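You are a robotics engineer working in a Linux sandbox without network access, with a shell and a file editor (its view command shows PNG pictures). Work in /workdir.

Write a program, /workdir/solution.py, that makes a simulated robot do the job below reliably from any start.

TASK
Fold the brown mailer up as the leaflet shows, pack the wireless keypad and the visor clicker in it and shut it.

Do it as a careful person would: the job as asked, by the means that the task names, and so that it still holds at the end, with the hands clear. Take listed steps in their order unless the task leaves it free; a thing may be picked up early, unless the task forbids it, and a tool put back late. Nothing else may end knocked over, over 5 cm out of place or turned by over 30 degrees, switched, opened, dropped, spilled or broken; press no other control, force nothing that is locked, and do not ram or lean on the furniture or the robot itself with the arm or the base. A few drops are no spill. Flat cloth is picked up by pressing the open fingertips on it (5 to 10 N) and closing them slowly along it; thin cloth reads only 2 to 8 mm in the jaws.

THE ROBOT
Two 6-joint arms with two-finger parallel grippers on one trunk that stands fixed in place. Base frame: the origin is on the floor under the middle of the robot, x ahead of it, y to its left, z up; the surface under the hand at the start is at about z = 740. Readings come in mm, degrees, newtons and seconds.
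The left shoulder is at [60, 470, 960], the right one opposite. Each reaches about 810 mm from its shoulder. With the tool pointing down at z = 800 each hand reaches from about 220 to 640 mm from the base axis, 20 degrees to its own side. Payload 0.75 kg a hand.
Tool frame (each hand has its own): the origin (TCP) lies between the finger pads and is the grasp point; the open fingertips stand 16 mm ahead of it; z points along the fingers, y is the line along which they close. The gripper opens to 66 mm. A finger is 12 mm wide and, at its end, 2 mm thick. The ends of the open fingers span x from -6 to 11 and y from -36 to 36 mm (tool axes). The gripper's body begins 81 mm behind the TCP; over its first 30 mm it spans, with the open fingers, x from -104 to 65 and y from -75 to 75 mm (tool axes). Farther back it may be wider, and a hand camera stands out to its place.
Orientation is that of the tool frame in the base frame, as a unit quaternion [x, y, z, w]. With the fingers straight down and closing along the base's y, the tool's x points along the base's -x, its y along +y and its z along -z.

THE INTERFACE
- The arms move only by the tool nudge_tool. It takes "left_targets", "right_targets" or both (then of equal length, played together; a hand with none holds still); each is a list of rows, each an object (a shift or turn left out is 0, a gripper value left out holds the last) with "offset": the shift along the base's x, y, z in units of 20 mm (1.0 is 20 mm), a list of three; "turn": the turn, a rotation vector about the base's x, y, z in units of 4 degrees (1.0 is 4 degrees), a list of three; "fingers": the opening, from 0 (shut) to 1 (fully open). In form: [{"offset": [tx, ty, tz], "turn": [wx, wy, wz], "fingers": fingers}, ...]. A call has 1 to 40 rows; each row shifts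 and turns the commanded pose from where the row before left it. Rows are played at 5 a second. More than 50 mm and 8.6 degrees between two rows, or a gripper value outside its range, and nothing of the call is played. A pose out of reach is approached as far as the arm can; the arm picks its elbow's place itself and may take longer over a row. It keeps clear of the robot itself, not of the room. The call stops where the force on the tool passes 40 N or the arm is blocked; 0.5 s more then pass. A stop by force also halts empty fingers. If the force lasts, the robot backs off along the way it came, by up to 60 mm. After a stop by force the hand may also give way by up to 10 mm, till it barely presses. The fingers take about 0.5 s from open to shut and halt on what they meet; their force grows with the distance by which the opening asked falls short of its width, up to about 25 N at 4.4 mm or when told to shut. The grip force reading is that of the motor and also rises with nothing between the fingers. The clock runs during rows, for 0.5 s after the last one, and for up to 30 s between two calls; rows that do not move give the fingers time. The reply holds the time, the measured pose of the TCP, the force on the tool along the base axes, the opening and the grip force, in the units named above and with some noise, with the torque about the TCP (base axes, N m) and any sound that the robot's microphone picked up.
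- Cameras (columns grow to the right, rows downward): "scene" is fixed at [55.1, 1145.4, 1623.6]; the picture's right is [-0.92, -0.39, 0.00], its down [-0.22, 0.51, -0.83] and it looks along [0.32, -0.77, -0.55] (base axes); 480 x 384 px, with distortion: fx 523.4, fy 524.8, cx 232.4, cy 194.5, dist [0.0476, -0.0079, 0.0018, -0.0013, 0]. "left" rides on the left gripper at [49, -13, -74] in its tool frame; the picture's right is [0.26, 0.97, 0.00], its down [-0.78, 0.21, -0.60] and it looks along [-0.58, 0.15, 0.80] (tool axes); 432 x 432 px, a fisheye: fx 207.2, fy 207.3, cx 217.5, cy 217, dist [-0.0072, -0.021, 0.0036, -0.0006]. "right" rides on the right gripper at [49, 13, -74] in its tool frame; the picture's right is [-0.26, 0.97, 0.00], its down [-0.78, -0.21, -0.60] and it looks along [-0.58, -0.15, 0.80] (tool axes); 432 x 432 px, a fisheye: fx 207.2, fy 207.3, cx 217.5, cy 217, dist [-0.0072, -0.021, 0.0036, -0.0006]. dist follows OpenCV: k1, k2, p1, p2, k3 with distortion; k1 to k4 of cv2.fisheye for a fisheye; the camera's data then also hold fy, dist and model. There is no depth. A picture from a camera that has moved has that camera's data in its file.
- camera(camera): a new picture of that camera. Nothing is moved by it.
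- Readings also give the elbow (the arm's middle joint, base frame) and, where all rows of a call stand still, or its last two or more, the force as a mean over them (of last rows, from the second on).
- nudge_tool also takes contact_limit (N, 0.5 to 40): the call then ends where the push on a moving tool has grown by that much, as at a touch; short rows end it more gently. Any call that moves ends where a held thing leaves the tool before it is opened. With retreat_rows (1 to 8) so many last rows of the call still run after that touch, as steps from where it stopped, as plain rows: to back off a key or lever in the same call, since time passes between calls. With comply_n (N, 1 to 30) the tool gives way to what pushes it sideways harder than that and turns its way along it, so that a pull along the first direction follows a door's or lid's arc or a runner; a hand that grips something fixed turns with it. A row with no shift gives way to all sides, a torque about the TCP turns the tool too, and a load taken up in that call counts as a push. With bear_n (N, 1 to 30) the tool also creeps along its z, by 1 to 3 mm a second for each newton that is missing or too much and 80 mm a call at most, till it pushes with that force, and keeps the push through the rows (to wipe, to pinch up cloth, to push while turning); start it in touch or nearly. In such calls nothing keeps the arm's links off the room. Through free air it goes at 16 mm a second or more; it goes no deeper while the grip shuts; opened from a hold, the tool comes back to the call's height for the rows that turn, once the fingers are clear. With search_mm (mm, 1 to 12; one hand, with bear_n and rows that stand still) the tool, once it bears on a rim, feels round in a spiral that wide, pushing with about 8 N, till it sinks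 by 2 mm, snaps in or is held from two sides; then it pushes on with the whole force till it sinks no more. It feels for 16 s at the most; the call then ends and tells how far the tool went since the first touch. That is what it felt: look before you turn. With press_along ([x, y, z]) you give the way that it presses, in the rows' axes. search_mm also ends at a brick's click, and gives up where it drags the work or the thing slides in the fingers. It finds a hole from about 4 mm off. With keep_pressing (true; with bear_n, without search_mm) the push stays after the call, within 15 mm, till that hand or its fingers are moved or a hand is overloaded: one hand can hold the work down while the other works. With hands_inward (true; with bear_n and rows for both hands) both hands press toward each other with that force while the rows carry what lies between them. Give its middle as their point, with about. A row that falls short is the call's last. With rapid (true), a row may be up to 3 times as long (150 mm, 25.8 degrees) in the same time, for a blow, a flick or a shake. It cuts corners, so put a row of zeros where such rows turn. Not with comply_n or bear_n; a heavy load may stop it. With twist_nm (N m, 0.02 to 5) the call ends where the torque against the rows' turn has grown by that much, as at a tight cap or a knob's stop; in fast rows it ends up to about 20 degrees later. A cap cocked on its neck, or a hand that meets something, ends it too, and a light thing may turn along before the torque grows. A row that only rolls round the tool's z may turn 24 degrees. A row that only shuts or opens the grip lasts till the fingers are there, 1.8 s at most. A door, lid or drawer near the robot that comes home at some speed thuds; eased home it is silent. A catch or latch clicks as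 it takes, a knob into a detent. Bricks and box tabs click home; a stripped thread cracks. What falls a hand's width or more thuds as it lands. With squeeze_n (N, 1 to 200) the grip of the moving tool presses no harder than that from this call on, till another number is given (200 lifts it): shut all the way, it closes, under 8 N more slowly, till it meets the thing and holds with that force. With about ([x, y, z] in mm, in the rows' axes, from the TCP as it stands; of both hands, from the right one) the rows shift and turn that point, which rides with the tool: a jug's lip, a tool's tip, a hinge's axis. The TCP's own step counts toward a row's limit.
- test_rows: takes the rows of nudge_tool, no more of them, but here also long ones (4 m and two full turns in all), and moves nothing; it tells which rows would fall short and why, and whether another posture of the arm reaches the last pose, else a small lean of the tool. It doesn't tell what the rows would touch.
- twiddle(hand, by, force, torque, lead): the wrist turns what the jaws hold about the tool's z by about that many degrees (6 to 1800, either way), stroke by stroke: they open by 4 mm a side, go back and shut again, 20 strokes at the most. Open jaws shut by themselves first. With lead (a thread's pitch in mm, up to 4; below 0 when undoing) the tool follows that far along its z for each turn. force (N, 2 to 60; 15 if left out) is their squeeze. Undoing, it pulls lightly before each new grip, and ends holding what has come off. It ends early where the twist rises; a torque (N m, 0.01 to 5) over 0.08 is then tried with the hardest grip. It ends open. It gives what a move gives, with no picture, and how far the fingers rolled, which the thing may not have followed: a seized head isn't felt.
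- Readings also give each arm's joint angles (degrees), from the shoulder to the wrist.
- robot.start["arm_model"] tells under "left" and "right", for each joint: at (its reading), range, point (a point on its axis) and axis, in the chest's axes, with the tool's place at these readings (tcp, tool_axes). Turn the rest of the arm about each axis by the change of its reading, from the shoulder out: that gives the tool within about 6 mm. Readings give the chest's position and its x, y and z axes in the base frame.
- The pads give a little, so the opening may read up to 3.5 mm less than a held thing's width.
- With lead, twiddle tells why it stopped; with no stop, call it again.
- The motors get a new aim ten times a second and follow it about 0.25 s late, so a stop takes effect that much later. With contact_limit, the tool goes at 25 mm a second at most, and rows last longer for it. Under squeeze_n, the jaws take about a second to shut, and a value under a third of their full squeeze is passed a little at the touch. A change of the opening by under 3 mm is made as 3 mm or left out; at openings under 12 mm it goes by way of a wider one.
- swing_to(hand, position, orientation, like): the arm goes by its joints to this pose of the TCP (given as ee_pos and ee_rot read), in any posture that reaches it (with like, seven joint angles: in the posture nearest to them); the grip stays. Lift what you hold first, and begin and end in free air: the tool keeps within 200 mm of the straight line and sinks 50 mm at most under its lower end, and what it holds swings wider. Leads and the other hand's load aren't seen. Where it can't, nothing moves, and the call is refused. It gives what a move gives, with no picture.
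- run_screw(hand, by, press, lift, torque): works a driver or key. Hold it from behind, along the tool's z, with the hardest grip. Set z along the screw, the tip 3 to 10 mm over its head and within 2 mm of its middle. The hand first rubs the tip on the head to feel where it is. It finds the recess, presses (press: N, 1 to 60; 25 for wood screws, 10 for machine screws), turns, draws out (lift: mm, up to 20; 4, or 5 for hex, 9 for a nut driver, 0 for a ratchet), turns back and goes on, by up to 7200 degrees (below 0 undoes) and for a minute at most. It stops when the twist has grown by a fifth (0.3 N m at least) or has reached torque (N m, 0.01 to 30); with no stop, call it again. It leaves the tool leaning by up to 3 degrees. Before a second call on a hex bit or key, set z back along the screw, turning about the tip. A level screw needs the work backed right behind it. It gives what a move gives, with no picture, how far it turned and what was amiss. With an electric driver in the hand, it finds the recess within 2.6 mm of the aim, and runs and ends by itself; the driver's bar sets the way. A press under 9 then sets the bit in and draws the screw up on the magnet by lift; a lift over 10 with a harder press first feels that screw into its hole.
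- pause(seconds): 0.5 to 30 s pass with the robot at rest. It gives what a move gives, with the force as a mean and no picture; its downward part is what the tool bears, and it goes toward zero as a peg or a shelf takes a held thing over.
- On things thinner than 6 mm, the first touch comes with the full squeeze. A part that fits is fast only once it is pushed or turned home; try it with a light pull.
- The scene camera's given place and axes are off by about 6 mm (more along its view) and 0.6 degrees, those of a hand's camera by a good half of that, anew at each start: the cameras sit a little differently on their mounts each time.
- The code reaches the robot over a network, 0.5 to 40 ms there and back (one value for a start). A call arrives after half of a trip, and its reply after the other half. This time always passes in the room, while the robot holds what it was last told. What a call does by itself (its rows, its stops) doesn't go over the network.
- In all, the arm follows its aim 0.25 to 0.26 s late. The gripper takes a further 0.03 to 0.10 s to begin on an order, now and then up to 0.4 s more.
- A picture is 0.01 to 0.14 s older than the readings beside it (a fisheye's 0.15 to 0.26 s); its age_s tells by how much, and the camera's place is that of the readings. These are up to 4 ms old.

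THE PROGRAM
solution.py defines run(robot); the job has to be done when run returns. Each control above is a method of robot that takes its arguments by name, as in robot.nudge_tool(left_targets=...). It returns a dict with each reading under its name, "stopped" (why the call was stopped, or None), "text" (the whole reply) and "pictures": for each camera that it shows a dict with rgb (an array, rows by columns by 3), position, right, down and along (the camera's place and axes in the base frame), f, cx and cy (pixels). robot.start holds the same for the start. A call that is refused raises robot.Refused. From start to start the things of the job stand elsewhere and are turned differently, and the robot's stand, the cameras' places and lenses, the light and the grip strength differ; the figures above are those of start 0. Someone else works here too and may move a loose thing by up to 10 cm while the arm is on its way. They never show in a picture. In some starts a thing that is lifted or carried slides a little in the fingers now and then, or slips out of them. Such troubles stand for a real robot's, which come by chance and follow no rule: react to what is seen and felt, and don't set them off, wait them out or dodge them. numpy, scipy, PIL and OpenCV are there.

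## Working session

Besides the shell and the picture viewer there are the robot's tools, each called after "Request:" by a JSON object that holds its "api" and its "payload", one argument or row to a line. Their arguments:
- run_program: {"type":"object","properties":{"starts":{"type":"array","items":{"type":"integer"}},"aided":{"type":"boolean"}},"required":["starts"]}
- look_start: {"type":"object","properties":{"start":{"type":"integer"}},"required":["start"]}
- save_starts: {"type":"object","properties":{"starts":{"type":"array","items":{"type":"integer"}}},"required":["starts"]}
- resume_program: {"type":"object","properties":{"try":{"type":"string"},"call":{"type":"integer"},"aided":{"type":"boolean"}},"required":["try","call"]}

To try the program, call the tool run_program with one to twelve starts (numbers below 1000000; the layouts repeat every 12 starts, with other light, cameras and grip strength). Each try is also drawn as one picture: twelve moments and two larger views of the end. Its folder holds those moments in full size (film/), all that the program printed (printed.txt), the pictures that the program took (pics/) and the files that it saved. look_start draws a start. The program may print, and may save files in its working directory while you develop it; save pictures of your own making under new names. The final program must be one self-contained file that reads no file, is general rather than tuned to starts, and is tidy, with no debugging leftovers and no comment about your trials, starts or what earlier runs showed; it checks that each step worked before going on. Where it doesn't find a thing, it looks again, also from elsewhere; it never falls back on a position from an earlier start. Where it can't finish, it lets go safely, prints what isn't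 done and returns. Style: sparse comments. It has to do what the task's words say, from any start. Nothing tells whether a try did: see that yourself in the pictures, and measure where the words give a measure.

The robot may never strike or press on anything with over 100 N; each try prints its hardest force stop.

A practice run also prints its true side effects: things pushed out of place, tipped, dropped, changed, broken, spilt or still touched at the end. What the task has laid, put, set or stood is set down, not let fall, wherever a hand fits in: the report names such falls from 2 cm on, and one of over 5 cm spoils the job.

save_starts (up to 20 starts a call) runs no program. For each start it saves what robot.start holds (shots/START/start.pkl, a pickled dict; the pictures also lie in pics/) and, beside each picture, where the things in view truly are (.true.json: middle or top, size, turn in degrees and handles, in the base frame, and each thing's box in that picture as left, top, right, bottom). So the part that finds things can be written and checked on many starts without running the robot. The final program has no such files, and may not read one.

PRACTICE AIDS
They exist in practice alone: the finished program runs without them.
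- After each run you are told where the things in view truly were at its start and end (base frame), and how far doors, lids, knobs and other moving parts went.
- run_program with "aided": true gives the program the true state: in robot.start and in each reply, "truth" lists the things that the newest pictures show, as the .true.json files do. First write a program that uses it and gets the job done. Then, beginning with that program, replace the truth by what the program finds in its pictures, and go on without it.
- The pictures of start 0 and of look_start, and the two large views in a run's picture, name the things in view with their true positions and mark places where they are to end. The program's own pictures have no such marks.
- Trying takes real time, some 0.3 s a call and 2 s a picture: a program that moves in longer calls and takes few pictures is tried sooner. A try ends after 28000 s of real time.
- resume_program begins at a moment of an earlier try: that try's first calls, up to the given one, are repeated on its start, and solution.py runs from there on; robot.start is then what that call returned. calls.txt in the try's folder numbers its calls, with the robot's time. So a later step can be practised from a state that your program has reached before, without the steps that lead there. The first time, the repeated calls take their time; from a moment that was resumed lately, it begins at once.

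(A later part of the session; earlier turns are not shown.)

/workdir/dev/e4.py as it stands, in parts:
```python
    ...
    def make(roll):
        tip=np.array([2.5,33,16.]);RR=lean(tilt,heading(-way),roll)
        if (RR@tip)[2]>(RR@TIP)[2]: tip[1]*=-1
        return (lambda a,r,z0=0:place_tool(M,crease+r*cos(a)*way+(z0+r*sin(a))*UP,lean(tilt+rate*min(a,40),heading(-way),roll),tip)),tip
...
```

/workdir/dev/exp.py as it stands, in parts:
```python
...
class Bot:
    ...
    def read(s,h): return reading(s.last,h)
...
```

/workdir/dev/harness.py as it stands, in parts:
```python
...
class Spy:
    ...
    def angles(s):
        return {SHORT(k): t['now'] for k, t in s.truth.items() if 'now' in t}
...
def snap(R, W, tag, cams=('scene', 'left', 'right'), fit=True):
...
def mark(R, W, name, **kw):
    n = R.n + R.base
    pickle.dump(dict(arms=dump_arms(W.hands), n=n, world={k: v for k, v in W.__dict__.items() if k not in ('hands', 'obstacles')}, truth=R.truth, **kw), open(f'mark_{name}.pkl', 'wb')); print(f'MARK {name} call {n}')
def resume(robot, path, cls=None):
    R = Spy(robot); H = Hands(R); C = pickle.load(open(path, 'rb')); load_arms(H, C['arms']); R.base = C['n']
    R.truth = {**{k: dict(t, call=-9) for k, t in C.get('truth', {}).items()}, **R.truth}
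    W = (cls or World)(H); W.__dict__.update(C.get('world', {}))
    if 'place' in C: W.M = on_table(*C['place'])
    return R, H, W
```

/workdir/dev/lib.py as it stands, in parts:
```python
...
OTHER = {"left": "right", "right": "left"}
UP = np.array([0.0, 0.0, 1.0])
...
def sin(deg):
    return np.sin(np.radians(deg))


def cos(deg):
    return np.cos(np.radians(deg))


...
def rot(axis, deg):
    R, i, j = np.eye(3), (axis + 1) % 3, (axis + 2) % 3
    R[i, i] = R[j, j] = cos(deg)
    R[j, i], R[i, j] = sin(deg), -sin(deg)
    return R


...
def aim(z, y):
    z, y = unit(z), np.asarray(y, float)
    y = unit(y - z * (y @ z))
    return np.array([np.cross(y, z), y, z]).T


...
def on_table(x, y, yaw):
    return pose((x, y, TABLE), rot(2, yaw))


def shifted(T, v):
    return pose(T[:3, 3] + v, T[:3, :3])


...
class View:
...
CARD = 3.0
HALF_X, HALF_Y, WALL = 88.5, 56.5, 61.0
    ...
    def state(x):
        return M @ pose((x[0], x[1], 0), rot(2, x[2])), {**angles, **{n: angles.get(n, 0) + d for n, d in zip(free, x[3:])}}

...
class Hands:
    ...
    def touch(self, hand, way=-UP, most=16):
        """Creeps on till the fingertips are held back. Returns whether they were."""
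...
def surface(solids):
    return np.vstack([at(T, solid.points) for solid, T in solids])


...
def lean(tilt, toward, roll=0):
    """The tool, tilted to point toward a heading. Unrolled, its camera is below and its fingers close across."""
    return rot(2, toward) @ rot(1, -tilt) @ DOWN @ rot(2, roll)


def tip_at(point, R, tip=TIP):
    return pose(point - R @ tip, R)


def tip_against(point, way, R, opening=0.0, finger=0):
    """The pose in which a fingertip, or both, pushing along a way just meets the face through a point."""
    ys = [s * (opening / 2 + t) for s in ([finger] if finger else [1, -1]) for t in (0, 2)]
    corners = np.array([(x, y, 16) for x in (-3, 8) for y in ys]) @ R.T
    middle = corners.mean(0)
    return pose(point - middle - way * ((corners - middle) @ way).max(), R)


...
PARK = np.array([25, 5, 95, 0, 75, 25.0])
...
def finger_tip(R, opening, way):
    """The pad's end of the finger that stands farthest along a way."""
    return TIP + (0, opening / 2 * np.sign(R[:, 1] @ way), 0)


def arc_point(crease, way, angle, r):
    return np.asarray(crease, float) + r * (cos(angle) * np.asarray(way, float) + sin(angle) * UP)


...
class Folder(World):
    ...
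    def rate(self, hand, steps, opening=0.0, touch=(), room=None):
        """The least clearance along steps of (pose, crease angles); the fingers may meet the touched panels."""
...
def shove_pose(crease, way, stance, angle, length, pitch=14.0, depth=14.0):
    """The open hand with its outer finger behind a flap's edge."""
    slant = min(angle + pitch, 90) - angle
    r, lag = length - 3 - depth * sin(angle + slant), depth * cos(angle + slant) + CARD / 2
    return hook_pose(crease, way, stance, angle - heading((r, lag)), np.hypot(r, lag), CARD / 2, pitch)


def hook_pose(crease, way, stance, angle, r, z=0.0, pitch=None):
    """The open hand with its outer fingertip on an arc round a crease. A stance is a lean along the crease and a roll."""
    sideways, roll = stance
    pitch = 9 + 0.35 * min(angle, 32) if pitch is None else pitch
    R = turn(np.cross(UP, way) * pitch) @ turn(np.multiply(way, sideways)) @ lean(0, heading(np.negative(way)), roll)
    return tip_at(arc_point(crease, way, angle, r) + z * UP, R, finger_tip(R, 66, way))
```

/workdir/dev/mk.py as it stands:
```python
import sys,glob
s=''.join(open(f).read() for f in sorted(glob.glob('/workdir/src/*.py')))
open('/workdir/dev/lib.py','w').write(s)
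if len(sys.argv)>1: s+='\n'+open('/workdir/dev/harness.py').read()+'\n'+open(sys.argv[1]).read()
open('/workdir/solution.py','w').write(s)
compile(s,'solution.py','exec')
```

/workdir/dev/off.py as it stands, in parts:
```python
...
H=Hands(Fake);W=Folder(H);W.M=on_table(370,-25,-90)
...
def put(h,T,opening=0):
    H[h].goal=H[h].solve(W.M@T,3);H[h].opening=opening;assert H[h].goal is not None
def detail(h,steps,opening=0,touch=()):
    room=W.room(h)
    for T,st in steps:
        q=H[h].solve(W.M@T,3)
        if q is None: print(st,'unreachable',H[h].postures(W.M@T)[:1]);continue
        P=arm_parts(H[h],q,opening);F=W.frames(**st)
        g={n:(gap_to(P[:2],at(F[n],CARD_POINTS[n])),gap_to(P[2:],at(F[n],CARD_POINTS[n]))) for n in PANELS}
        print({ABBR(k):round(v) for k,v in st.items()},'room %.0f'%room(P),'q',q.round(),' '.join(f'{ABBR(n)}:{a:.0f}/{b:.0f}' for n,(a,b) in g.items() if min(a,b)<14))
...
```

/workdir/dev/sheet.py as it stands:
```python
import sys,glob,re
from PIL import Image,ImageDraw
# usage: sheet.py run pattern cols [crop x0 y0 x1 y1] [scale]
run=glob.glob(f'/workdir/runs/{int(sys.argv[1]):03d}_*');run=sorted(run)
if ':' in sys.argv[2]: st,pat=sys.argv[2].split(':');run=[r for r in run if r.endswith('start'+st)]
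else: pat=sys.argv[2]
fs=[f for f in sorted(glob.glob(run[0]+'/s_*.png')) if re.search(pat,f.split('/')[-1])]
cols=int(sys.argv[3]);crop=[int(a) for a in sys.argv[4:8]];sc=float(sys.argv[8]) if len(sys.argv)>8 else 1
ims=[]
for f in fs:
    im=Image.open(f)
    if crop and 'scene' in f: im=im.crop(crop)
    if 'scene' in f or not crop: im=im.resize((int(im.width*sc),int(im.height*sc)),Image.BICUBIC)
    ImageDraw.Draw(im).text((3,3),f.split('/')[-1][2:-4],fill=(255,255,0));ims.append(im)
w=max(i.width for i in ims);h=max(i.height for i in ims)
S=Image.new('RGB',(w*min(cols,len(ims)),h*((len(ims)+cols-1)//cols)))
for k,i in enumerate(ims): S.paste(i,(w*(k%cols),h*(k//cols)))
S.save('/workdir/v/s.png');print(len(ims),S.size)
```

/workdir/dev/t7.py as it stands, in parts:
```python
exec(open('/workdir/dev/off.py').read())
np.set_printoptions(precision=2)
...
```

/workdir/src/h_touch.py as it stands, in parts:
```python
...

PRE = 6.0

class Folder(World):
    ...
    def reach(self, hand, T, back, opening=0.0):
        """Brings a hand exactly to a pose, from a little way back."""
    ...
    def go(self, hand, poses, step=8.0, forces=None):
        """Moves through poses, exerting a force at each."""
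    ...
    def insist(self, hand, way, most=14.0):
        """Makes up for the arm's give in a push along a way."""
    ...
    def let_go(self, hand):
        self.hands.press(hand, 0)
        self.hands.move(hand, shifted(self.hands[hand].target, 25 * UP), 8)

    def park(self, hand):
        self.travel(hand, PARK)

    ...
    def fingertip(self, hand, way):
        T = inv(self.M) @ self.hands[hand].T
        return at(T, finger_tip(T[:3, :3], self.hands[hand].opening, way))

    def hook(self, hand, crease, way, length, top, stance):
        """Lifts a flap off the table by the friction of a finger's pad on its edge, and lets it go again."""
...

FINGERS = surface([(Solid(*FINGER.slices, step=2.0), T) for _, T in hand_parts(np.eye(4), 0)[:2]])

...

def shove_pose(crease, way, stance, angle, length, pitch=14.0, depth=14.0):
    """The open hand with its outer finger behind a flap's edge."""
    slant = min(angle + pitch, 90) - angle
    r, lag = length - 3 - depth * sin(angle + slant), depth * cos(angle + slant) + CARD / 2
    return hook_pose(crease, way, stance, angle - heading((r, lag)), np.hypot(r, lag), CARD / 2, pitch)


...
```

```bash
cd /workdir && cat > dev/fk.py <<'EOF'
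def fork(wall,a,x,r,beta,phi,lag,w,flip=1):
    s=1 if wall=='back' else -1
    way=np.array([0,s,0.]);c=way*HALF_Y+UP*1.5
    along=arc_point(0,way,a,1);n=arc_point(0,way,a+90,1)
    z=-(cos(beta)*(cos(phi)*np.array([1,0,0])+sin(phi)*along)+sin(beta)*n)
    R=aim(z,arc_point(0,way,a+90-lag,1))
    if R[:,0]@along*flip>0: R=R@rot(2,180)
    tip=finger_tip(R,w,-n)
    return tip_at(c+r*along-1.5*n+(x,0,0),R,tip)
EOF
cat > dev/t6.py <<'EOF'
exec(open('/workdir/dev/off.py').read());exec(open('/workdir/dev/fk.py').read())
W.M=on_table(378,-25,-90)
put('left',tip_against(np.array([45,-35,3.]),-UP,lean(46,70,-100)))
for a,w,b,p,l in ((8,66,30,0,8),(20,66,28,0,5),(40,66,22,8,5),(60,66,12,20,5),(75,40,5,28,5),(90,20,0,35,5),(110,14,0,40,5),(125,14,0,42,5),(135,14,0,45,5)):
    detail('right',[(fork('back',a,74,45,b,p,l,w),{'back':a,'right back ear':b})],w)
W.angles={'back':78}
for hold in ((-10,15,30,20,180),(-10,15,30,30,-150),(0,15,35,20,180),(0,15,35,0,180),(0,15,35,20,0),(0,15,35,30,-90),(20,15,35,20,180)):
    print(hold);detail('left',[(tip_against(np.array([*hold[:2],3.]),-UP,lean(*hold[2:])),{'front':140})],0)
put('left',tip_against(np.array([0,15,3.]),-UP,lean(35,20,180)))
for a,w,b,p,l in ((15,66,30,0,8),(15,66,30,-20,8),(40,66,26,-10,5),(60,66,18,0,5),(75,40,8,20,5),(90,20,0,30,5),(110,14,0,40,5),(125,14,0,42,5),(140,14,0,45,5)):
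    detail('right',[(fork('front',a,74,45,b,p,l,w),{'front':a,'right front ear':b})],w)
EOF
timeout 250 python3 dev/t6.py
```

```text
{'back': 8, 'Rbe': 30} room 12 q [ 26.  48.  92.  92.  48. -43.] back:-2/30 lid:9/30 Rbe:-7/26 Rwing:11/30
{'back': 20, 'Rbe': 28} room 12 q [ 27.  46. 100. 106.  48. -69.] back:-3/30 lid:9/30 Rbe:-5/26 Rwing:11/30
{'back': 40, 'Rbe': 22} room 17 q [ 27.  44. 105. 110.  53. -97.] back:-3/30 lid:8/30 Rbe:-3/26 Rwing:7/30
{'back': 60, 'Rbe': 12} room 30 q [  26.   44.  104.  100.   56. -112.] back:-1/30 lid:5/30 Rbe:-1/29 Rwing:0/22
{'back': 75, 'Rbe': 5} room 30 q [  26.   43.  102.   91.   54. -120.] back:0/30 lid:3/30 Rbe:-0/30 Rwing:-2/10
{'back': 90, 'Rbe': 0} room 30 q [  28.   39.  104.   88.   46. -129.] back:1/30 lid:3/30 Rbe:0/30 Rwing:2/1
{'back': 110, 'Rbe': 0} room 30 q [  34.   34.  115.  114.   34. -166.] back:1/30 lid:2/30 tuck:30/14 Rbe:0/30 Rwing:2/-3
{'back': 125, 'Rbe': 0} room 29 q [ 39.  35. 123. 146.  37. 155.] back:1/30 lid:2/30 tuck:30/9 Rbe:0/30 Rwing:2/-6
{'back': 135, 'Rbe': 0} room 10 q [ 44.  37. 126. 166.  43. 134.] back:1/30 lid:2/27 tuck:30/2 Rfe:30/11 Rbe:0/30 Router:19/10 Rtop:24/12 Rwing:2/-8
(-10, 15, 30, 20, 180)
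{'front': 140} room 30 q [ 52.  45.  86.  24.  22. 142.] floor:2/30 front:-6/24 lid:30/1 Lbe:30/13 Lwing:30/2
(-10, 15, 30, 30, -150)
{'front': 140} room 30 q [ 54.  45.  87.   9.  19. 137.] floor:3/30 front:-7/25 lid:30/8 Lwing:30/10
(0, 15, 35, 20, 180)
{'front': 140} room 30 q [ 52.  46.  88.  38.  16. 129.] floor:3/30 front:-8/17 back:30/8 lid:30/2 Lbe:30/9 Lwing:30/4
(0, 15, 35, 0, 180)
{'front': 140} room 30 q [ 48.  49.  81.  47.  32. 102.] floor:2/30 front:2/19 back:24/7 lid:28/-12 Lwing:30/-2
(0, 15, 35, 20, 0)
{'front': 140} room 30 q [ 53.  46.  86.  36.  17. -49.] floor:3/30 front:-8/9 back:30/8 lid:30/2 Lfe:27/6 Lbe:30/6 Lwing:30/4
(0, 15, 35, 30, -90)
{'front': 140} room 30 q [55. 45. 88. 15. 12. 71.] floor:2/26 front:-9/9 lid:30/12 Lfe:26/5 Lwing:30/-8
(20, 15, 35, 20, 180)
{'front': 140} room 30 q [ 54.  48.  82.  31.  18. 137.] floor:2/30 front:-8/16 back:30/6 lid:30/1 Lfe:30/4 Lwing:30/9
{'front': 15, 'Rfe': 30} room -12 q [ 39.  35. 126. 110.  53. 118.] front:-2/30 Rfe:-7/26
{'front': 15, 'Rfe': 30} room 6 q [ 34.  42. 114.  86.  65. 123.] front:-2/30 Rfe:-10/17 Router:9/6 Rtop:18/4 Rinner:22/4
{'front': 40, 'Rfe': 26} room 3 q [ 31.  47. 110.  90.  75. 149.] front:-3/30 Rfe:-6/20 Router:7/11 Rtop:9/6 Rinner:10/3
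{'front': 60, 'Rfe': 18} room 7 q [ 29.  48. 112.  99.  77. 166.] front:-2/30 Rfe:-3/25 Router:13/7 Rtop:16/5 Rinner:18/5
{'front': 75, 'right front ear': 8} unreachable [array([  32.2,   38.7,  123.3,  111.6,   60.9, -180. ])]
{'front': 90, 'Rfe': 0} room 30 q [  35.   34.  125.  111.   50. -161.] front:1/30 Rfe:0/30
{'front': 110, 'Rfe': 0} room 30 q [  32.   36.  111.   79.   51. -116.] front:1/30 Rfe:0/30 Rwing:30/14
{'front': 125, 'Rfe': 0} room 29 q [ 29.  44.  99.  70.  63. -98.] front:1/30 lid:30/8 tuck:30/13 Rfe:0/30 Rbe:30/1 Rwing:25/8
{'front': 140, 'Rfe': 0} room -1 q [ 28.  53.  86.  65.  76. -82.] front:1/30 lid:30/-2 tuck:30/8 Rfe:0/30 Rbe:5/-10 Router:15/5 Rtop:17/7 Rinner:18/12 Rwing:26/-12
```

```bash
cd /workdir && cat > dev/t6.py <<'EOF'
exec(open('/workdir/dev/off.py').read());exec(open('/workdir/dev/fk.py').read())
from scipy.optimize import differential_evolution as de
W.M=on_table(378,-25,-90)
W.angles={'back':75,'right back ear':10}
def push(x1,side,pitch,a): return shove_pose((x1,-56.5,0),(0,-1,0),(side,-90),a,61,pitch)
def score(v,top,show=False):
    x,y,t,hd,ro,dx,side,p1=v
    T=tip_against(np.array([x,y,3.]),-UP,lean(t,hd,ro));H['right'].goal=PARK
    g=W.rate('left',[(T,{'front':a}) for a in (100,top)],0,('floor',))
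    if g<-50: return 100
    put('left',T)
    steps=[(push(x+dx,side,p,a),{'front':a}) for a,p in ((25,10),(90,14),(top,p1))]
    g2=W.rate('right',steps,66,('front','right front ear'))
    if show: detail('right',steps,66);H['right'].goal=PARK;detail('left',[(T,{'front':a}) for a in (100,top)])
    return -max(min(g,g2),-90)
top=int(sys.argv[1]);dxm=int(sys.argv[2])
r=de(score,[(-80,20),(0,40),(10,55),(-20,60),(-180,180),(40,dxm),(-30,30),(5,40)],args=(top,),maxiter=22,popsize=8,seed=1,polish=False,tol=0)
print(top,dxm,r.x.round(),r.fun);score(r.x,top,True)
EOF
(timeout 500 python3 dev/t6.py 140 75 > v/a.txt &) ; timeout 500 python3 dev/t6.py 140 100; sleep 5; cat v/a.txt
```

```text
140 100 [-64.  37.  24.  56. 154.  95. -19.  23.] -11.307326898456218
{'front': 25} room 20 q [ 59.  31. 108.   5.  20. -37.] front:-1/30
{'front': 90} room 25 q [ 55.  29. 103.   0.  25. -37.] front:2/30
{'front': 140} room 30 q [ 55.  32. 103. -21.  18. -21.] front:2/30
{'front': 100} room 30 q [  54.   43.   89.  -18.   27. -119.] floor:3/30 back:13/30
{'front': 140} room 30 q [  54.   43.   89.  -18.   27. -119.] floor:3/30 front:9/30 back:13/30 Lfe:12/29
140 75 [-73.  32.  39.  21. 116.  72.  -8.  13.] -9.52406486112315
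{'front': 25} room 20 q [ 64.  39.  91.  -8.  39. -21.] front:-1/30
{'front': 90} room 30 q [ 60.  37.  85. -11.  44. -24.] front:3/30
{'front': 140} room 22 q [ 56.  42.  79.  -8.  45. -30.] front:2/30
{'front': 100} room 27 q [ 45.  40. 103.  85.  15. 140.] floor:3/30 Louter:8/30 Lwing:30/13
{'front': 140} room 27 q [ 45.  40. 103.  85.  15. 140.] floor:3/30 front:10/30 Lfe:7/25 Louter:8/30 Lwing:30/13
```

```bash
cd /workdir && cat > dev/t6.py <<'EOF'
exec(open('/workdir/dev/off.py').read());exec(open('/workdir/dev/fk.py').read())
W.M=on_table(378,-25,-90)
put('left',tip_against(np.array([45,-30,3.]),-UP,lean(46,70,-100)))
for a,w,b,p,l in ((8,66,30,0,8),(20,66,27,0,5),(40,66,20,8,5),(60,66,10,14,5),(75,40,4,20,5),(90,20,0,24,5),(110,14,-2,26,5),(125,14,-3,28,8),(135,14,-4,30,10)):
    detail('right',[(fork('back',a,74,45,b,p,l,w),{'back':a,'right back ear':max(b,0)})],w)
H['right'].goal=PARK
for y in (-35,-30,-25):
  detail('left',[(tip_against(np.array([45,y,3.]),-UP,lean(46,70,-100)),{'back':a,'front':20}) for a in (120,125)])
EOF
timeout 500 python3 dev/t6.py
```

```text
{'back': 8, 'Rbe': 30} room 12 q [ 26.  48.  92.  92.  48. -43.] back:-2/30 lid:9/30 Rbe:-7/26 Rwing:11/30
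{'back': 20, 'Rbe': 27} room 10 q [ 27.  46. 100. 106.  49. -70.] back:-3/30 lid:9/30 Rbe:-5/26 Rwing:11/30
{'back': 40, 'Rbe': 20} room 15 q [ 26.  45. 104. 109.  56. -96.] back:-3/30 lid:8/30 Rbe:-3/26 Rwing:7/30
{'back': 60, 'Rbe': 10} room 22 q [  25.   46.  105.  106.   62. -117.] back:-1/30 lid:7/30 Rbe:-1/27 Rwing:4/27
{'back': 75, 'Rbe': 4} room 21 q [  25.   46.  103.   99.   61. -128.] back:0/30 lid:5/30 Rbe:-0/29 Rwing:1/19
{'back': 90, 'Rbe': 0} room 27 q [  26.   44.  105.   99.   57. -142.] back:1/30 lid:4/30 Rbe:0/30 Rwing:3/14
{'back': 110, 'Rbe': 0} room 22 q [  29.   41.  113.  112.   52. -170.] back:1/30 lid:4/30 Rbe:1/30 Rwing:3/11
{'back': 125, 'Rbe': 0} room 15 q [ 32.  41. 119. 127.  52. 168.] back:1/30 lid:5/30 Rbe:1/30 Rtop:24/12 Rinner:24/10 Rwing:4/10
{'back': 135, 'Rbe': 0} room 6 q [ 34.  41. 122. 138.  53. 153.] back:1/30 lid:5/30 Rbe:1/30 Router:16/11 Rtop:16/6 Rinner:16/4 Rwing:4/8
{'back': 120, 'front': 20} room 10 q [  74.   53.   77.  -67.   39. -155.] floor:2/30 front:10/11
{'back': 125, 'front': 20} room 10 q [  74.   53.   77.  -67.   39. -155.] floor:2/30 front:10/11 lid:30/9 tuck:30/13
{'back': 120, 'front': 20} room 10 q [  74.   54.   77.  -67.   39. -156.] floor:2/30 front:12/9
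{'back': 125, 'front': 20} room 10 q [  74.   54.   77.  -67.   39. -156.] floor:2/30 front:12/9 lid:30/6 tuck:30/9
{'back': 120, 'front': 20} room 10 q [  73.   54.   76.  -66.   39. -156.] floor:3/30 front:14/6 lid:30/12
{'back': 125, 'front': 20} room 10 q [  73.   54.   76.  -66.   39. -156.] floor:3/30 front:14/6 lid:30/2 tuck:30/6
```

```bash
cd /workdir && cat > dev/t6.py <<'EOF'
exec(open('/workdir/dev/off.py').read());exec(open('/workdir/dev/fk.py').read())
W.M=on_table(378,-25,-90)
put('left',tip_against(np.array([45,-33,3.]),-UP,lean(46,70,-100)))
for a,w,b,p,l in ((90,36,0,24,15),(110,30,-5,28,20),(125,30,-8,30,25),(125,30,-8,36,20),(125,36,-12,34,25),(125,36,-15,30,35),(125,36,-5,30,35),(125,50,-10,30,45)):
    detail('right',[(fork('back',a,74,45,b,p,l,w),{'back':a,'right back ear':max(b,0)})],w)
EOF
timeout 500 python3 dev/t6.py
```

```text
{'back': 90, 'Rbe': 0} room 28 q [  26.   43.  107.  100.   56. -133.] back:0/30 lid:6/30 Rbe:-3/30 Rwing:5/13
{'back': 110, 'Rbe': 0} room 30 q [  29.   40.  113.  107.   50. -152.] back:0/30 lid:7/30 Rbe:-0/30 Rwing:7/8
{'back': 125, 'Rbe': 0} room 23 q [  32.   38.  118.  119.   47. -171.] back:-0/30 lid:7/30 Rbe:-0/30 Rwing:7/5
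{'back': 125, 'right back ear': 0} unreachable [array([  34.8,   35.7,  119.3,  122.8,   39.3, -175.7])]
{'back': 125, 'Rbe': 0} room 30 q [  33.   36.  117.  112.   40. -163.] back:0/30 lid:8/30 Rbe:1/30 Rwing:7/1
{'back': 125, 'Rbe': 0} room 30 q [  31.   37.  114.  104.   45. -149.] back:-0/30 lid:10/30 Rbe:1/30 Rwing:-0/7
{'back': 125, 'Rbe': 0} room 23 q [  33.   38.  120.  126.   48. -167.] back:-1/30 lid:8/30 Rbe:-3/30 Rwing:9/3
{'back': 125, 'Rbe': 0} room 28 q [  33.   37.  119.  117.   46. -150.] back:-1/30 lid:10/30 Rbe:-2/30 Rwing:7/4
```

```bash
cd /workdir && python3 - <<'EOF'
s=open('src/h_touch.py').read()
i=s.index('FINGERS = surface(')
j=s.index('def shove_pose')
old=s[i:j]
s+='''

# The back wall's angle: the fork's slope against it, its slant toward the lid, how far its roll trails, its opening.
FORK = np.array([(0, 30, 0, 0, 66), (10, 30, 0, 9, 66), (20, 27, 0, 6, 66), (40, 20, 8, 5, 66), (60, 10, 14, 5, 66),
                 (75, 4, 20, 8, 36), (90, -2, 24, 15, 36), (110, -8, 27, 22, 36), (130, -13, 30, 32, 36)], float)


def fork_pose(angle, x=74.0, r=45.0):
    """The open right hand, coming from the side, with one finger under the back wall."""
    slope, slant, trail, opening = [np.interp(angle, FORK[:, 0], column) for column in FORK.T[1:]]
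    along, face, across = [arc_point(0, (0, 1, 0), angle + a, 1) for a in (0, 90, 90 - trail)]
    R = aim(-cos(slope) * (sin(slant) * along + (cos(slant), 0, 0)) - sin(slope) * face, -across)
    return tip_at(r * along - CARD / 2 * face + (x, HALF_Y, CARD / 2), R, finger_tip(R, opening, -face))
'''
open('src/h_touch.py','w').write(s)
EOF
cat > dev/t6.py <<'EOF'
exec(open('/workdir/dev/off.py').read())
W.M=on_table(378,-25,-90)
put('left',tip_against(np.array([45,-35,3.]),-UP,lean(46,70,-100)))
for a in (5,20,60,75,100,125):
    detail('right',[(fork_pose(a),{'back':a})],66 if a<70 else 36)
EOF
cat > dev/e5.py <<'EOF'
def run(robot):
    R,H,W=resume(robot,'/workdir/runs/031_start55/mark_hooked.pkl',Folder);H['left'].push=-24*UP
    h='right';T=fork_pose(0,146,44)
    W.reach(h,shifted(T,9*UP),(0,0,40),66.);print(H.touch(h),W.fingertip(h,-UP));z=W.fingertip(h,-UP)[2]+1.5
    W.go(h,[shifted(T,(z+1)*UP)]);snap(R,W,'before')
    W.go(h,[shifted(fork_pose(0,x,44),z*UP) for x in (140,74)],5);print(W.fingertip(h,-UP),state(W,h));snap(R,W,'under')
    for lo,hi,w in ((10,60,66),(60,90,36),(90,124,36)):
        H[h].opening=w
        W.go(h,[fork_pose(a) for a in np.linspace(lo,hi,5)[1:]]);print(state(W,h));snap(R,W,f'a{hi}')
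    W.insist(h,np.array([0,-sin(123),cos(123)]));R.pause(seconds=8);snap(R,W,'over')
    W.go(h,[fork_pose(a) for a in (110,90,75)]);W.go(h,[shifted(fork_pose(75),(0,15,0)),shifted(fork_pose(75),(75,20,35))]);snap(R,W,'back')
    mark(R,W,'back')
EOF
python3 dev/mk.py dev/e5.py; timeout 500 python3 dev/t6.py
```

```text
{'back': 5} room 10 q [ 26.  49.  92.  91.  49. 136.] back:-2/30 lid:9/30 Rbe:-2/30 Rwing:11/30
{'back': 20} room 12 q [ 27.  46. 101. 107.  49. 110.] back:-3/30 lid:9/30 Rbe:-3/30 Rwing:11/30
{'back': 60} room -15 q [ 25.  47. 105. 106.  62.  62.] back:-1/30 lid:6/30 Rbe:-9/28 Rinner:30/-11 Rwing:4/16
{'back': 75} room -19 q [ 24.  47. 103.  99.  61.  54.] back:0/30 lid:5/30 Rbe:-4/30 Rinner:30/-2 Rwing:1/7
{'back': 100} room -7 q [ 27.  42. 108.  99.  55.  41.] back:0/30 lid:7/30 Rbe:0/30 Rinner:30/7 Rwing:7/-1
{'back': 125} room -5 q [ 31.  39. 116. 112.  47.  19.] back:-0/30 lid:9/30 Rbe:1/30 Rinner:30/9 Rwing:5/-0
```

```bash
cd /workdir && sed -i 's/- sin(slope) \* face, -across)/- sin(slope) * face, across)/' src/h_touch.py && python3 dev/mk.py dev/e5.py; timeout 500 python3 dev/t6.py
```

```text
{'back': 5} room 10 q [ 26.  49.  91.  90.  49. -43.] back:-2/30 lid:9/30 Rbe:-2/30 Rwing:11/30
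{'back': 20} room 10 q [ 27.  46. 100. 106.  49. -69.] back:-3/30 lid:9/30 Rbe:-3/30 Rwing:11/30
{'back': 60} room 22 q [  25.   46.  105.  106.   62. -117.] back:-1/30 lid:7/30 Rbe:-9/28 Rwing:4/27
{'back': 75} room 21 q [  24.   46.  103.   99.   61. -125.] back:0/30 lid:5/30 Rbe:-4/30 Rwing:1/19
{'back': 100} room 30 q [  27.   42.  108.   99.   55. -138.] back:0/30 lid:7/30 Rbe:-0/30 Rwing:7/12
{'back': 125} room 28 q [  31.   38.  116.  111.   46. -161.] back:-0/30 lid:9/30 Rbe:1/30 Rwing:6/6
```

Request:
{"api": "resume_program", "payload": {
  "try": "031_start55",
  "call": 138,
  "aided": true
}}

```text
start 55: the program ran to its end; ended at 258 s after 39 calls; force stops 0; side effects: wj mailer is still touched; picture: runs/033_start55/film.png
truly, at the start (base frame, mm): brown mailer middle [315.0, 5.0, 741.0], turned -84.0 degrees; wireless keypad middle [530.0, -281.0, 749.0], turned -144.0 degrees; brown mailer inside top [319.0, 5.0, 743.0], turned -84.0 degrees; visor clicker middle [429.0, 254.0, 748.0], turned 108.0 degrees; brown mailer right back ear middle [411.0, -96.0, 741.0], turned to 0.0 degrees (shut 90.0, open 0.0); brown mailer right wall top middle [330.0, -148.0, 741.0], turned to 0.0 degrees (shut 90.0, open 0.0); brown mailer right inner wall middle [333.0, -181.0, 741.0], turned to 0.0 degrees (shut 90.0, open 0.0); brown mailer right outer wall middle [327.0, -114.0, 741.0], turned to -0.0 degrees (shut 90.0, open 0.0); brown mailer right lid wing middle [497.0, -77.0, 741.0], turned to 0.0 degrees (shut 90.0, open 0.0); brown mailer right front ear middle [240.0, -113.0, 741.0], turned to -0.0 degrees (shut 90.0, open 0.0); brown mailer back wall middle [401.0, 13.0, 741.0], turned to -0.0 degrees (shut 90.0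, open 0.0); brown mailer lid middle [486.0, 22.0, 741.0], turned to -0.0 degrees (shut 90.0, open 0.0); brown mailer front wall middle [228.0, -4.0, 741.0], turned to 0.0 degrees (shut 90.0, open 0.0); brown mailer left outer wall middle [303.0, 123.0, 741.0], turned to -0.0 degrees (shut 90.0, open 0.0); brown mailer left front ear middle [219.0, 105.0, 741.0], turned to -0.0 degrees (shut 90.0, open 0.0); brown mailer left wall top middle [300.0, 157.0, 741.0], turned to 0.0 degrees (shut 90.0, open 0.0)
truly, at the end (base frame, mm): brown mailer middle [374.0, -27.0, 741.0], turned -91.0 degrees; wireless keypad middle [538.0, -224.0, 749.0], turned -145.0 degrees; brown mailer inside top [378.0, -27.0, 743.0], turned -91.0 degrees; visor clicker middle [429.0, 254.0, 748.0], turned 108.0 degrees; brown mailer front wall middle [287.0, -26.0, 742.0], turned to 0.3 degrees (shut 90.0, open 0.0); brown mailer right lid wing middle [458.0, -128.0, 854.0], turned to -0.6 degrees (shut 90.0, open 0.0); brown mailer right back ear middle [434.0, -138.0, 770.0], turned to 4.8 degrees (shut 90.0, open 0.0); brown mailer right front ear middle [287.0, -136.0, 742.0], turned to 0.1 degrees (shut 90.0, open 0.0); brown mailer right outer wall middle [372.0, -146.0, 741.0], turned to 0.0 degrees (shut 90.0, open 0.0); brown mailer right wall top middle [372.0, -180.0, 742.0], turned to 1.1 degrees (shut 90.0, open 0.0); brown mailer right inner wall middle [372.0, -213.0, 742.0], turned to -0.0 degrees (shut 90.0, open 0.0); brown mailer back wall middle [438.0, -28.0, 771.0], turned to 75.6 degrees (shut 90.0, open 0.0); brown mailer left front ear middle [289.0, 84.0, 742.0], turned to 0.5 degrees (shut 90.0, open 0.0); brown mailer lid middle [459.0, -28.0, 854.0], turned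 to -0.1 degrees (shut 90.0, open 0.0); brown mailer left outer wall middle [375.0, 92.0, 742.0], turned to 0.1 degrees (shut 90.0, open 0.0); brown mailer left back ear middle [439.0, 82.0, 770.0], turned to -1.2 degrees (shut 90.0, open 0.0)
truly, parts that move: brown mailer right back ear turns from 90 (shut) to 0 (open) degrees: 0 at the start, -0.7 to 25.6 on the way, 4.8 at the end; brown mailer right wall top turns from 90 (shut) to 0 (open) degrees: 0 at the start, 0 to 3 on the way, 1.1 at the end; brown mailer right inner wall turns from 90 (shut) to 0 (open) degrees: 0 at the start, 0 to 0 on the way, -0 at the end; brown mailer right outer wall turns from 90 (shut) to 0 (open) degrees: -0 at the start, -2 to 0.1 on the way, 0 at the end; brown mailer right lid wing turns from 90 (shut) to 0 (open) degrees: 0 at the start, -0.6 to 0 on the way, -0.6 at the end; brown mailer right front ear turns from 90 (shut) to 0 (open) degrees: -0 at the start, -0 to 0.1 on the way, 0.1 at the end; brown mailer back wall turns from 90 (shut) to 0 (open) degrees: -0 at the start, -0 to 134.9 on the way, 75.6 at the end; brown mailer lid turns from 90 (shut) to 0 (open) degrees: -0 at the start, -8.8 to -0 on the way, -0.1 at the end
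True [143.3 106.5  13. ]
[13] before: box 374,-27,-90 back=11 Rbe=7 | fit [-0.6  3.2] 0.0 0.70
[ 79.9 104.3   9.2] r tip [ 63.4 104.6  37.8] aim [ 57.5 100.5  43.1] F [ 6.3 -5.1  6.2] w 65.8
[17] under: box 374,-27,-90 back=15 Rbe=26 | fit [-2.3  1.1] -0.6 0.56
r tip [73.  55.5 47.6] aim [67.8 52.9 57.1] F [-0.3  5.  -1.1] w 66.1
[21] a60: box 374,-27,-90 back=54 Rbe=13 | fit [-2.   0.6] -0.5 0.66
r tip [79.1 45.3 45.1] aim [72.8 40.5 50.6] F [-3.7  8.9 -9.2] w 36.7
[25] a90: box 374,-27,-90 back=89 Rbe=10 | fit [-0.   0.2] -0.0 0.44
r tip [80.  30.6 43.4] aim [73.1 14.7 37.6] F [-6.3 16.3 -4.3] w 37.5
[29] a124: box 374,-27,-90 back=105 Rbe=10 Rtop=2 | fit [0.5 0.1] -0.2 0.50
insist 14.0 12.0
[34] over: box 374,-27,-91 back=135 lid=-9 | fit [ 0.  -0.9] 1.5 0.28
[39] back: box 374,-27,-91 back=76 Rbe=5 | fit [-1.2  0.4] 0.4 0.63
MARK back call 177
```

```bash
cd /workdir && python3 dev/sheet.py 33 '(before|under|a90|a124|over|back)_scene' 3 200 40 440 300 1.8
```

```text
6 (1296, 936)
```

View /workdir/v/s.png

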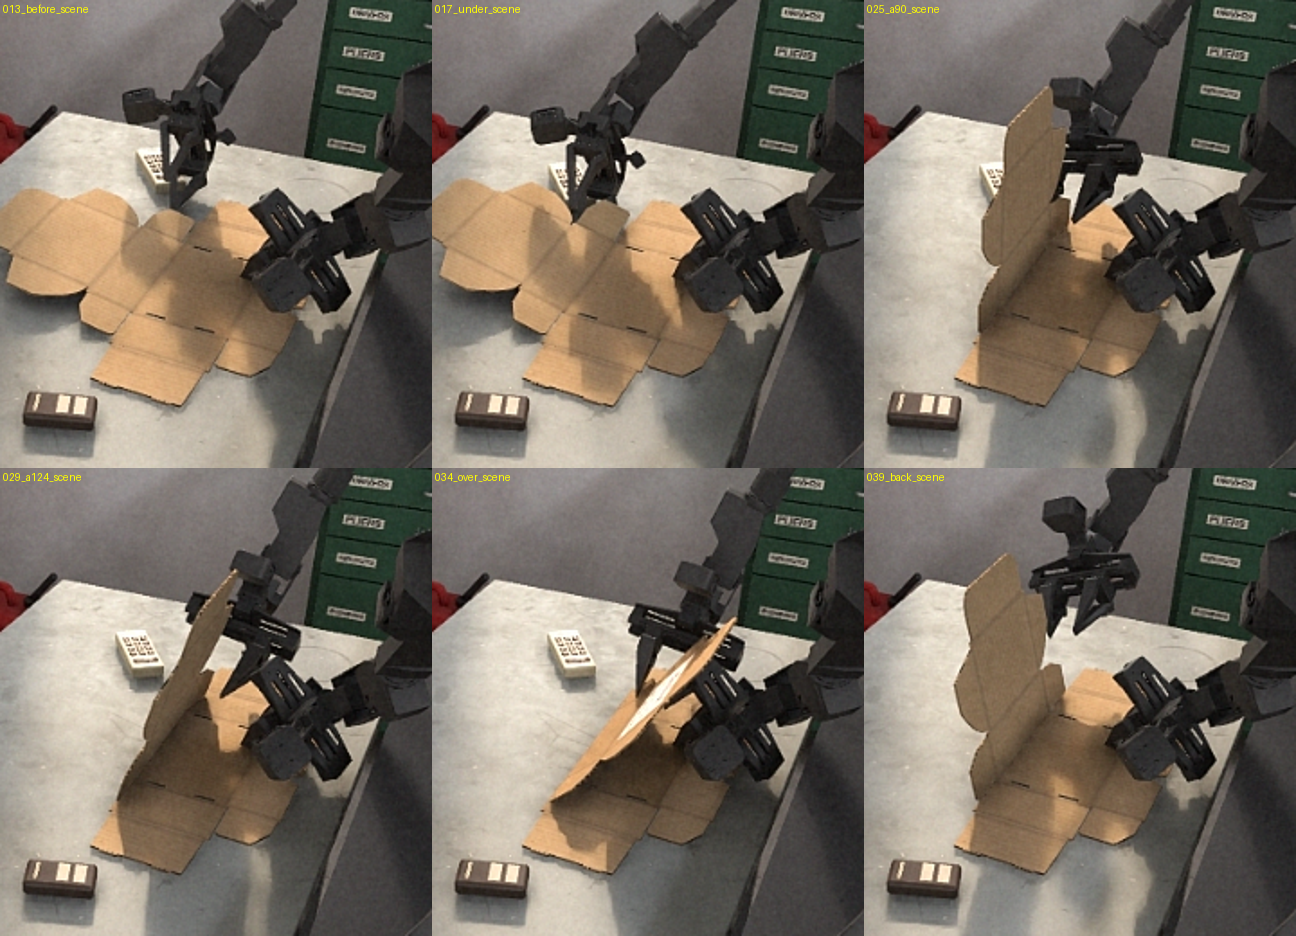

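```bash
cd /workdir
cat > dev/t6.py <<'EOF'
exec(open('/workdir/dev/off.py').read());exec(open('/workdir/dev/fk.py').read())
from scipy.optimize import differential_evolution as de
W.M=on_table(378,-25,-90)
W.angles={'back':76,'right back ear':10}
def push(x1,side,pitch,a): return shove_pose((x1,-56.5,0),(0,-1,0),(side,-90),a,61,pitch)
def score(v,top,show=False):
    x,y,t,hd,ro,dx,side,p1=v
    T=tip_against(np.array([x,y,3.]),-UP,lean(t,hd,ro));H['right'].goal=PARK
    g=W.rate('left',[(T,{'front':a}) for a in (100,top)],0,('floor',))
    if g<-50: return 100
    put('left',T)
    steps=[(hook_pose((x+dx,-56.5,0),(0,-1,0),(0,-90),a,61),{'front':a}) for a in (0,50)]+[(push(x+dx,side,p,a),{'front':a}) for a,p in ((90,14),(top,p1))]
    g2=W.rate('right',steps,66,('front','right front ear'))
    if show: detail('right',steps,66);H['right'].goal=PARK;detail('left',[(T,{'front':a}) for a in (100,top)])
    return -max(min(g,g2),-90)
top=int(sys.argv[1]);xm=int(sys.argv[2]);ym=int(sys.argv[3])
r=de(score,[(xm,-10),(15,ym),(20,50),(10,60),(100,200),(50,75),(-25,5),(5,30)],args=(top,),maxiter=25,popsize=8,seed=1,polish=False,tol=0)
print(top,xm,ym,r.x.round(),r.fun);score(r.x,top,True)
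EOF
(timeout 500 python3 dev/t6.py 140 -60 32 > v/a.txt &) ; timeout 500 python3 dev/t6.py 140 -45 34; sleep 5; cat v/a.txt
```

```text
140 -45 34 [-15.  33.  30.  37. 140.  75. -11.  16.] -8.075340543211492
{'front': 0} room 10 q [ 63.  35.  99. -12.  42. -18.] floor:8/30 front:0/30
{'front': 50} room 17 q [ 65.  29. 101. -27.  44.  -6.] front:1/30
{'front': 90} room 21 q [ 55.  28. 103.  -9.  32. -29.] front:2/30 Rfe:10/30
{'front': 140} room 19 q [ 52.  33.  98. -10.  31. -32.] front:2/30
{'front': 100} room 30 q [  54.   46.   85.   -1.   19. -138.] floor:3/30 lid:25/11 Lwing:28/12
{'front': 140} room 30 q [  54.   46.   85.   -1.   19. -138.] floor:3/30 front:5/19 lid:25/11 Lfe:13/22 Lwing:28/12
140 -60 32 [-47.  32.  30.  36. 143.  71. -13.  23.] -7.136586353391149
{'front': 0} room 11 q [ 65.  40.  90. -11.  47. -18.] floor:8/30 front:0/30
{'front': 50} room 16 q [ 67.  34.  92. -25.  49.  -7.] front:1/30
{'front': 90} room 18 q [ 57.  32.  96.  -8.  34. -28.] front:1/30
{'front': 140} room 17 q [ 57.  34.  96. -26.  28. -15.] front:1/30
{'front': 100} room 30 q [  52.   42.   93.    5.   15. -150.] floor:3/30 Lwing:25/11
{'front': 140} room 30 q [  52.   42.   93.    5.   15. -150.] floor:3/30 front:4/30 Lfe:9/23 Lwing:25/11
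```

```bash
cd /workdir && sed -n '/^def run(robot)/,$p' runs/022_start55/solution.py; grep -n -A22 'def shove' runs/022_start55/solution.py | head -70; cat runs/022_start55/printed.txt | cut -c1-200
```

```text
def run(robot):
    R,H,W=resume(robot,'/workdir/runs/020_start55/mark_held.pkl',Folder)
    c,w,st=(10,-56.5,0),(0,-1,0),(0,-90)
    for k in range(3):
        W.hook('right',c,w,61,45,st);snap(R,W,'hooked');a0=W.angles['front']
        if a0>15: break
    c=(60,-56.5,0)
    W.reach('right',shifted(shove_pose(c,w,st,a0,61,8),(0,-8,0)),30*UP,66.)
    W.go('right',[shove_pose(c,w,st,a,61,min(14,a/2.5)) for a in np.linspace(a0,140,16)])
    print(state(W,'right',(2.5,-33,16)));W.insist('right');print(state(W,'right',(2.5,-33,16)));R.pause(seconds=8);snap(R,W,'over')
    W.go('right',[shove_pose(c,w,st,a,61) for a in range(130,59,-10)]+[hook_pose(c,w,st,75,85,pitch=15)]);snap(R,W,'front')
    mark(R,W,'front')
886:def shove_pose(crease, way, stance, angle, length, pitch=14.0, depth=14.0):
887-    """The open hand with its outer finger behind a flap's edge."""
888-    slant = min(angle + pitch, 90) - angle
889-    r, lag = length - 3 - depth * sin(angle + slant), depth * cos(angle + slant) + CARD / 2
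890-    return hook_pose(crease, way, stance, angle - heading((r, lag)), np.hypot(r, lag), CARD / 2, pitch)
891-
892-
893-def hook_pose(crease, way, stance, angle, r, z=0.0, pitch=None):
894-    """The open hand with its outer fingertip on an arc round a crease. A stance is a lean along the crease and a roll."""
895-    sideways, roll = stance
896-    pitch = 4 + 0.5 * min(angle, 32) if pitch is None else pitch
897-    R = turn(np.cross(UP, way) * pitch) @ turn(np.multiply(way, sideways)) @ lean(0, heading(np.negative(way)), roll)
898-    return tip_at(arc_point(crease, way, angle, r) + z * UP, R, finger_tip(R, 66, way))
899-
900-# ---- dev harness
901-import os, pickle, threading, time, sys
902-np.set_printoptions(precision=1, suppress=True, linewidth=200)
903-class Spy:
904-    """wraps the robot: watchdog, call count, truth, picture log"""
905-    def __init__(s, robot):
906-        s.r = robot; s.start = robot.start; s.Refused = robot.Refused; s.n = 0; s.base = 0; s.truth = {}; s.t = time.time(); s.log = []; s.last = robot.start
907-        s.note(robot.start)
908-        def dog():
touch [  10.5 -119.2    1.2]
in [   9.1 -116.4    0.8]
up [ -0.9 -52.1  29.8] 59.99055333578935
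[18] hooked: box 377,-27,-89 front=8 | fit [-1.2  0.8] 0.4 0.81
touch [  11.  -119.4    0.9]
in [   8.5 -114.8    0.8]
up [ -1.8 -43.2  31.6] 53.53857303100748
[33] hooked: box 378,-27,-89 front=15 | fit [-1.6  0.1] 0.3 0.80
r tip [58.8 37.2 46.6] aim [60.  40.3 46.9] F [ 4.2 -8.2  7.1] w 66.1
r tip [58.3 40.8 49.5] aim [65.1 46.5 46.5] F [-7.7 -0.7 -1.7] w 66.1
[46] over: box 378,-28,-89 front=137 Lfe=-5 Rfe=-5 | fit [-1.8  1.3] 0.6 0.74
[50] front: box 378,-28,-89 front=81 | fit [-1.4  0.8] 0.8 0.58
MARK front call 157
```

```bash
cd /workdir && cat > dev/t6.py <<'EOF'
exec(open('/workdir/dev/off.py').read());exec(open('/workdir/dev/fk.py').read())
W.M=on_table(378,-25,-90)
W.angles={'back':76,'right back ear':10}
put('left',tip_against(np.array([-15,33,3.]),-UP,lean(30,37,140)))
for x in (25,35,45,60):
    print(x);detail('right',[(hook_pose((x,-56.5,0),(0,-1,0),(0,-90),a,61),{'front':a}) for a in (0,55)]+[(shove_pose((x,-56.5,0),(0,-1,0),(-11,-90),a,61,16),{'front':a}) for a in (90,140)],66)
EOF
timeout 500 python3 dev/t6.py
```

```text
25
{'front': 0} room -5 q [ 65.  40.  90. -11.  46. -18.] floor:8/30 front:0/30
{'front': 55} room -4 q [ 67.  33.  92. -25.  49.  -8.] front:1/30
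{'front': 90} room -5 q [ 59.  32.  96. -13.  35. -23.] front:2/30
{'front': 140} room -5 q [ 55.  36.  91. -11.  35. -28.] front:1/30
35
{'front': 0} room -2 q [ 64.  38.  93. -11.  45. -18.] floor:8/30 front:0/30
{'front': 55} room 4 q [ 66.  32.  94. -25.  48.  -8.] front:1/30
{'front': 90} room 1 q [ 58.  31.  98. -13.  34. -24.] front:2/30
{'front': 140} room 2 q [ 54.  35.  93. -11.  34. -29.] front:2/30
45
{'front': 0} room -3 q [ 64.  37.  96. -12.  44. -18.] floor:8/30 front:0/30
{'front': 55} room 10 q [ 66.  31.  97. -26.  47.  -8.] front:1/30
{'front': 90} room 10 q [ 57.  30. 100. -13.  33. -24.] front:2/30
{'front': 140} room 12 q [ 53.  34.  95. -11.  33. -30.] front:2/30
60
{'front': 0} room 9 q [ 63.  35.  99. -12.  42. -18.] floor:8/30 front:0/30
{'front': 55} room 16 q [ 65.  29. 101. -26.  45.  -7.] front:1/30
{'front': 90} room 21 q [ 56.  28. 104. -13.  31. -25.] front:2/30 Rfe:10/30
{'front': 140} room 17 q [ 52.  32.  99. -11.  31. -31.] front:2/30
```

```bash
cd /workdir && cat > dev/t6.py <<'EOF'
exec(open('/workdir/dev/off.py').read());exec(open('/workdir/dev/fk.py').read())
W.M=on_table(378,-25,-90)
W.angles={'back':76,'right back ear':10}
res=[]
for o in product((-20,0),(-15,0),(30,38),(-10,5,20),(180,150,0)):
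    T=tip_against(np.array([*o[:2],3.]),-UP,lean(*o[2:]));H['right'].goal=PARK
    g=W.rate('left',[(T,{'front':60})],0,('floor',))
    if g<0: continue
    put('left',T)
    g2=[W.rate('right',[(hook_pose((o[0]+dx,-56.5,0),(0,-1,0),(0,-90),a,61),{'front':a}) for a in (0,55)],66,('front','floor')) for dx in (25,40)]
    res.append((round(min(g,g2[0])),round(min(g,g2[1])),round(g),o))
for r in sorted(res)[::-1][:10]: print(r)
EOF
timeout 500 python3 dev/t6.py
```

```text
(5, 5, 5, (0, -15, 38, 5, 180))
(5, 5, 5, (-20, -15, 38, 5, 180))
(2, 6, 6, (-20, 0, 38, 20, 180))
(1, 6, 8, (-20, -15, 38, 5, 150))
(1, 1, 1, (-20, 0, 30, 5, 180))
(0, 1, 1, (0, -15, 30, -10, 180))
(0, 1, 1, (-20, -15, 30, -10, 180))
(0, 0, 0, (0, 0, 30, 5, 180))
(0, 0, 0, (0, -15, 30, -10, 150))
(-2, 6, 6, (-20, 0, 38, 20, 150))
```

```bash
cd /workdir && cat >> dev/off.py <<'EOF'
from scipy.optimize import differential_evolution as de
W.M=on_table(378,-25,-90)
def hold_pose(x,y,t,hd,ro,z=3.): return tip_against(np.array([x,y,z]),-UP,lean(t,hd,ro))
def design(bounds,make,holder='left',it=20,pop=8,cost=lambda v:0,cap=16):
    """make(v) -> (holder pose, holder touch, [(steps, opening, touch)...])"""
    h=OTHER[holder]
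    def score(v,show=False):
        T,ht,strokes=make(v);H[h].goal=PARK;g=30
        if T is not None:
            states=[(T,st) for steps,_,_ in strokes for _,st in steps]
            g=W.rate(holder,states,0,ht)
            if show: detail(holder,[states[0],states[-1]])
            if g<-50: return 100
            put(holder,T)
        else: H[holder].goal=PARK
        for steps,w,touch in strokes:
            g=min(g,W.rate(h,steps,w,touch))
            if show: detail(h,steps,w)
        return -max(min(g,cap+.1*(g-cap)),-90)+cost(v)
    r=de(score,bounds,maxiter=it,popsize=pop,seed=1,polish=False,tol=0);print('best',r.x.round(),round(-r.fun,1));score(r.x,True);return r.x
EOF
cat > dev/t6.py <<'EOF'
exec(open('/workdir/dev/off.py').read())
W.angles={'back':76,'right back ear':10}
dx=int(sys.argv[1])
design([(-50,10),(-25,15),(15,50),(-20,50),(-90,270)],lambda v:(hold_pose(*v),('floor',),[([(hook_pose((v[0]+dx,-56.5,0),(0,-1,0),(0,-90),a,61),{'front':a}) for a in (0,55)],66,('front','floor'))]))
EOF
(timeout 500 python3 dev/t6.py 25 > v/a.txt &) ; timeout 500 python3 dev/t6.py 40; sleep 3; cat v/a.txt
```

```text
best [-49. -12.  35. -11. 222.] 11.7
{'front': 0} room 30 q [44. 44. 91. 52. 37. 40.] floor:4/30
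{'front': 55} room 30 q [44. 44. 91. 52. 37. 40.] floor:4/30
{'front': 0} room 12 q [ 66.  45.  81. -11.  52. -17.] floor:8/30 front:0/30
{'front': 55} room 18 q [ 68.  39.  82. -23.  54.  -9.] front:1/30
best [-50.  -8.  43.  -9. 228.] 11.7
{'front': 0} room 25 q [42. 45. 95. 71. 37. 17.] floor:2/30
{'front': 55} room 25 q [42. 45. 95. 71. 37. 17.] floor:2/30
{'front': 0} room 12 q [ 67.  47.  76. -10.  54. -17.] floor:8/30 front:0/30
{'front': 55} room 21 q [ 69.  41.  77. -23.  56.  -9.] front:1/30
```

```bash
cd /workdir && sed -i 's/^PRE = 6.0/PRE = 9.0/' src/h_touch.py && cat > dev/e5.py <<'EOF'
def run(robot):
    R,H,W=resume(robot,'/workdir/runs/033_start55/mark_back.pkl',Folder)
    W.let_go('left');W.park('right');W.hold('left',np.array([-50,-8,3.]),lean(43,-9,228),24);snap(R,W,'held')
    c,w,st=(-22,-56.5,0),(0,-1,0),(0,-90)
    for k in range(3):
        W.hook('right',c,w,61,58,st);snap(R,W,'hooked');a0=W.angles['front']
        if a0>15: break
    W.let_go('left');W.park('right');W.hold('left',np.array([-15,33,3.]),lean(30,37,140),24);snap(R,W,'held2');mark(R,W,'held2')
    c,st=(60,-56.5,0),(-11,-90)
    W.reach('right',shifted(shove_pose(c,w,st,a0,61,8),(0,-8,0)),30*UP,66.)
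    for lo,hi in ((a0,60),(60,100),(100,142)):
        W.go('right',[shove_pose(c,w,st,a,61,min(16,a/2.5)) for a in np.linspace(lo,hi,6)]);print(state(W,'right'));snap(R,W,f'a{hi}')
    W.insist('right',np.array([0,sin(140),cos(140)]),6);R.pause(seconds=8);snap(R,W,'over')
    W.go('right',[shove_pose(c,w,st,a,61) for a in range(130,59,-10)]+[hook_pose(c,w,st,75,85,pitch=15)]);snap(R,W,'front')
    W.let_go('left');W.park('right');W.park('left');snap(R,W,'front');mark(R,W,'front')
EOF
python3 dev/mk.py dev/e5.py
```

```text
(no output)
```

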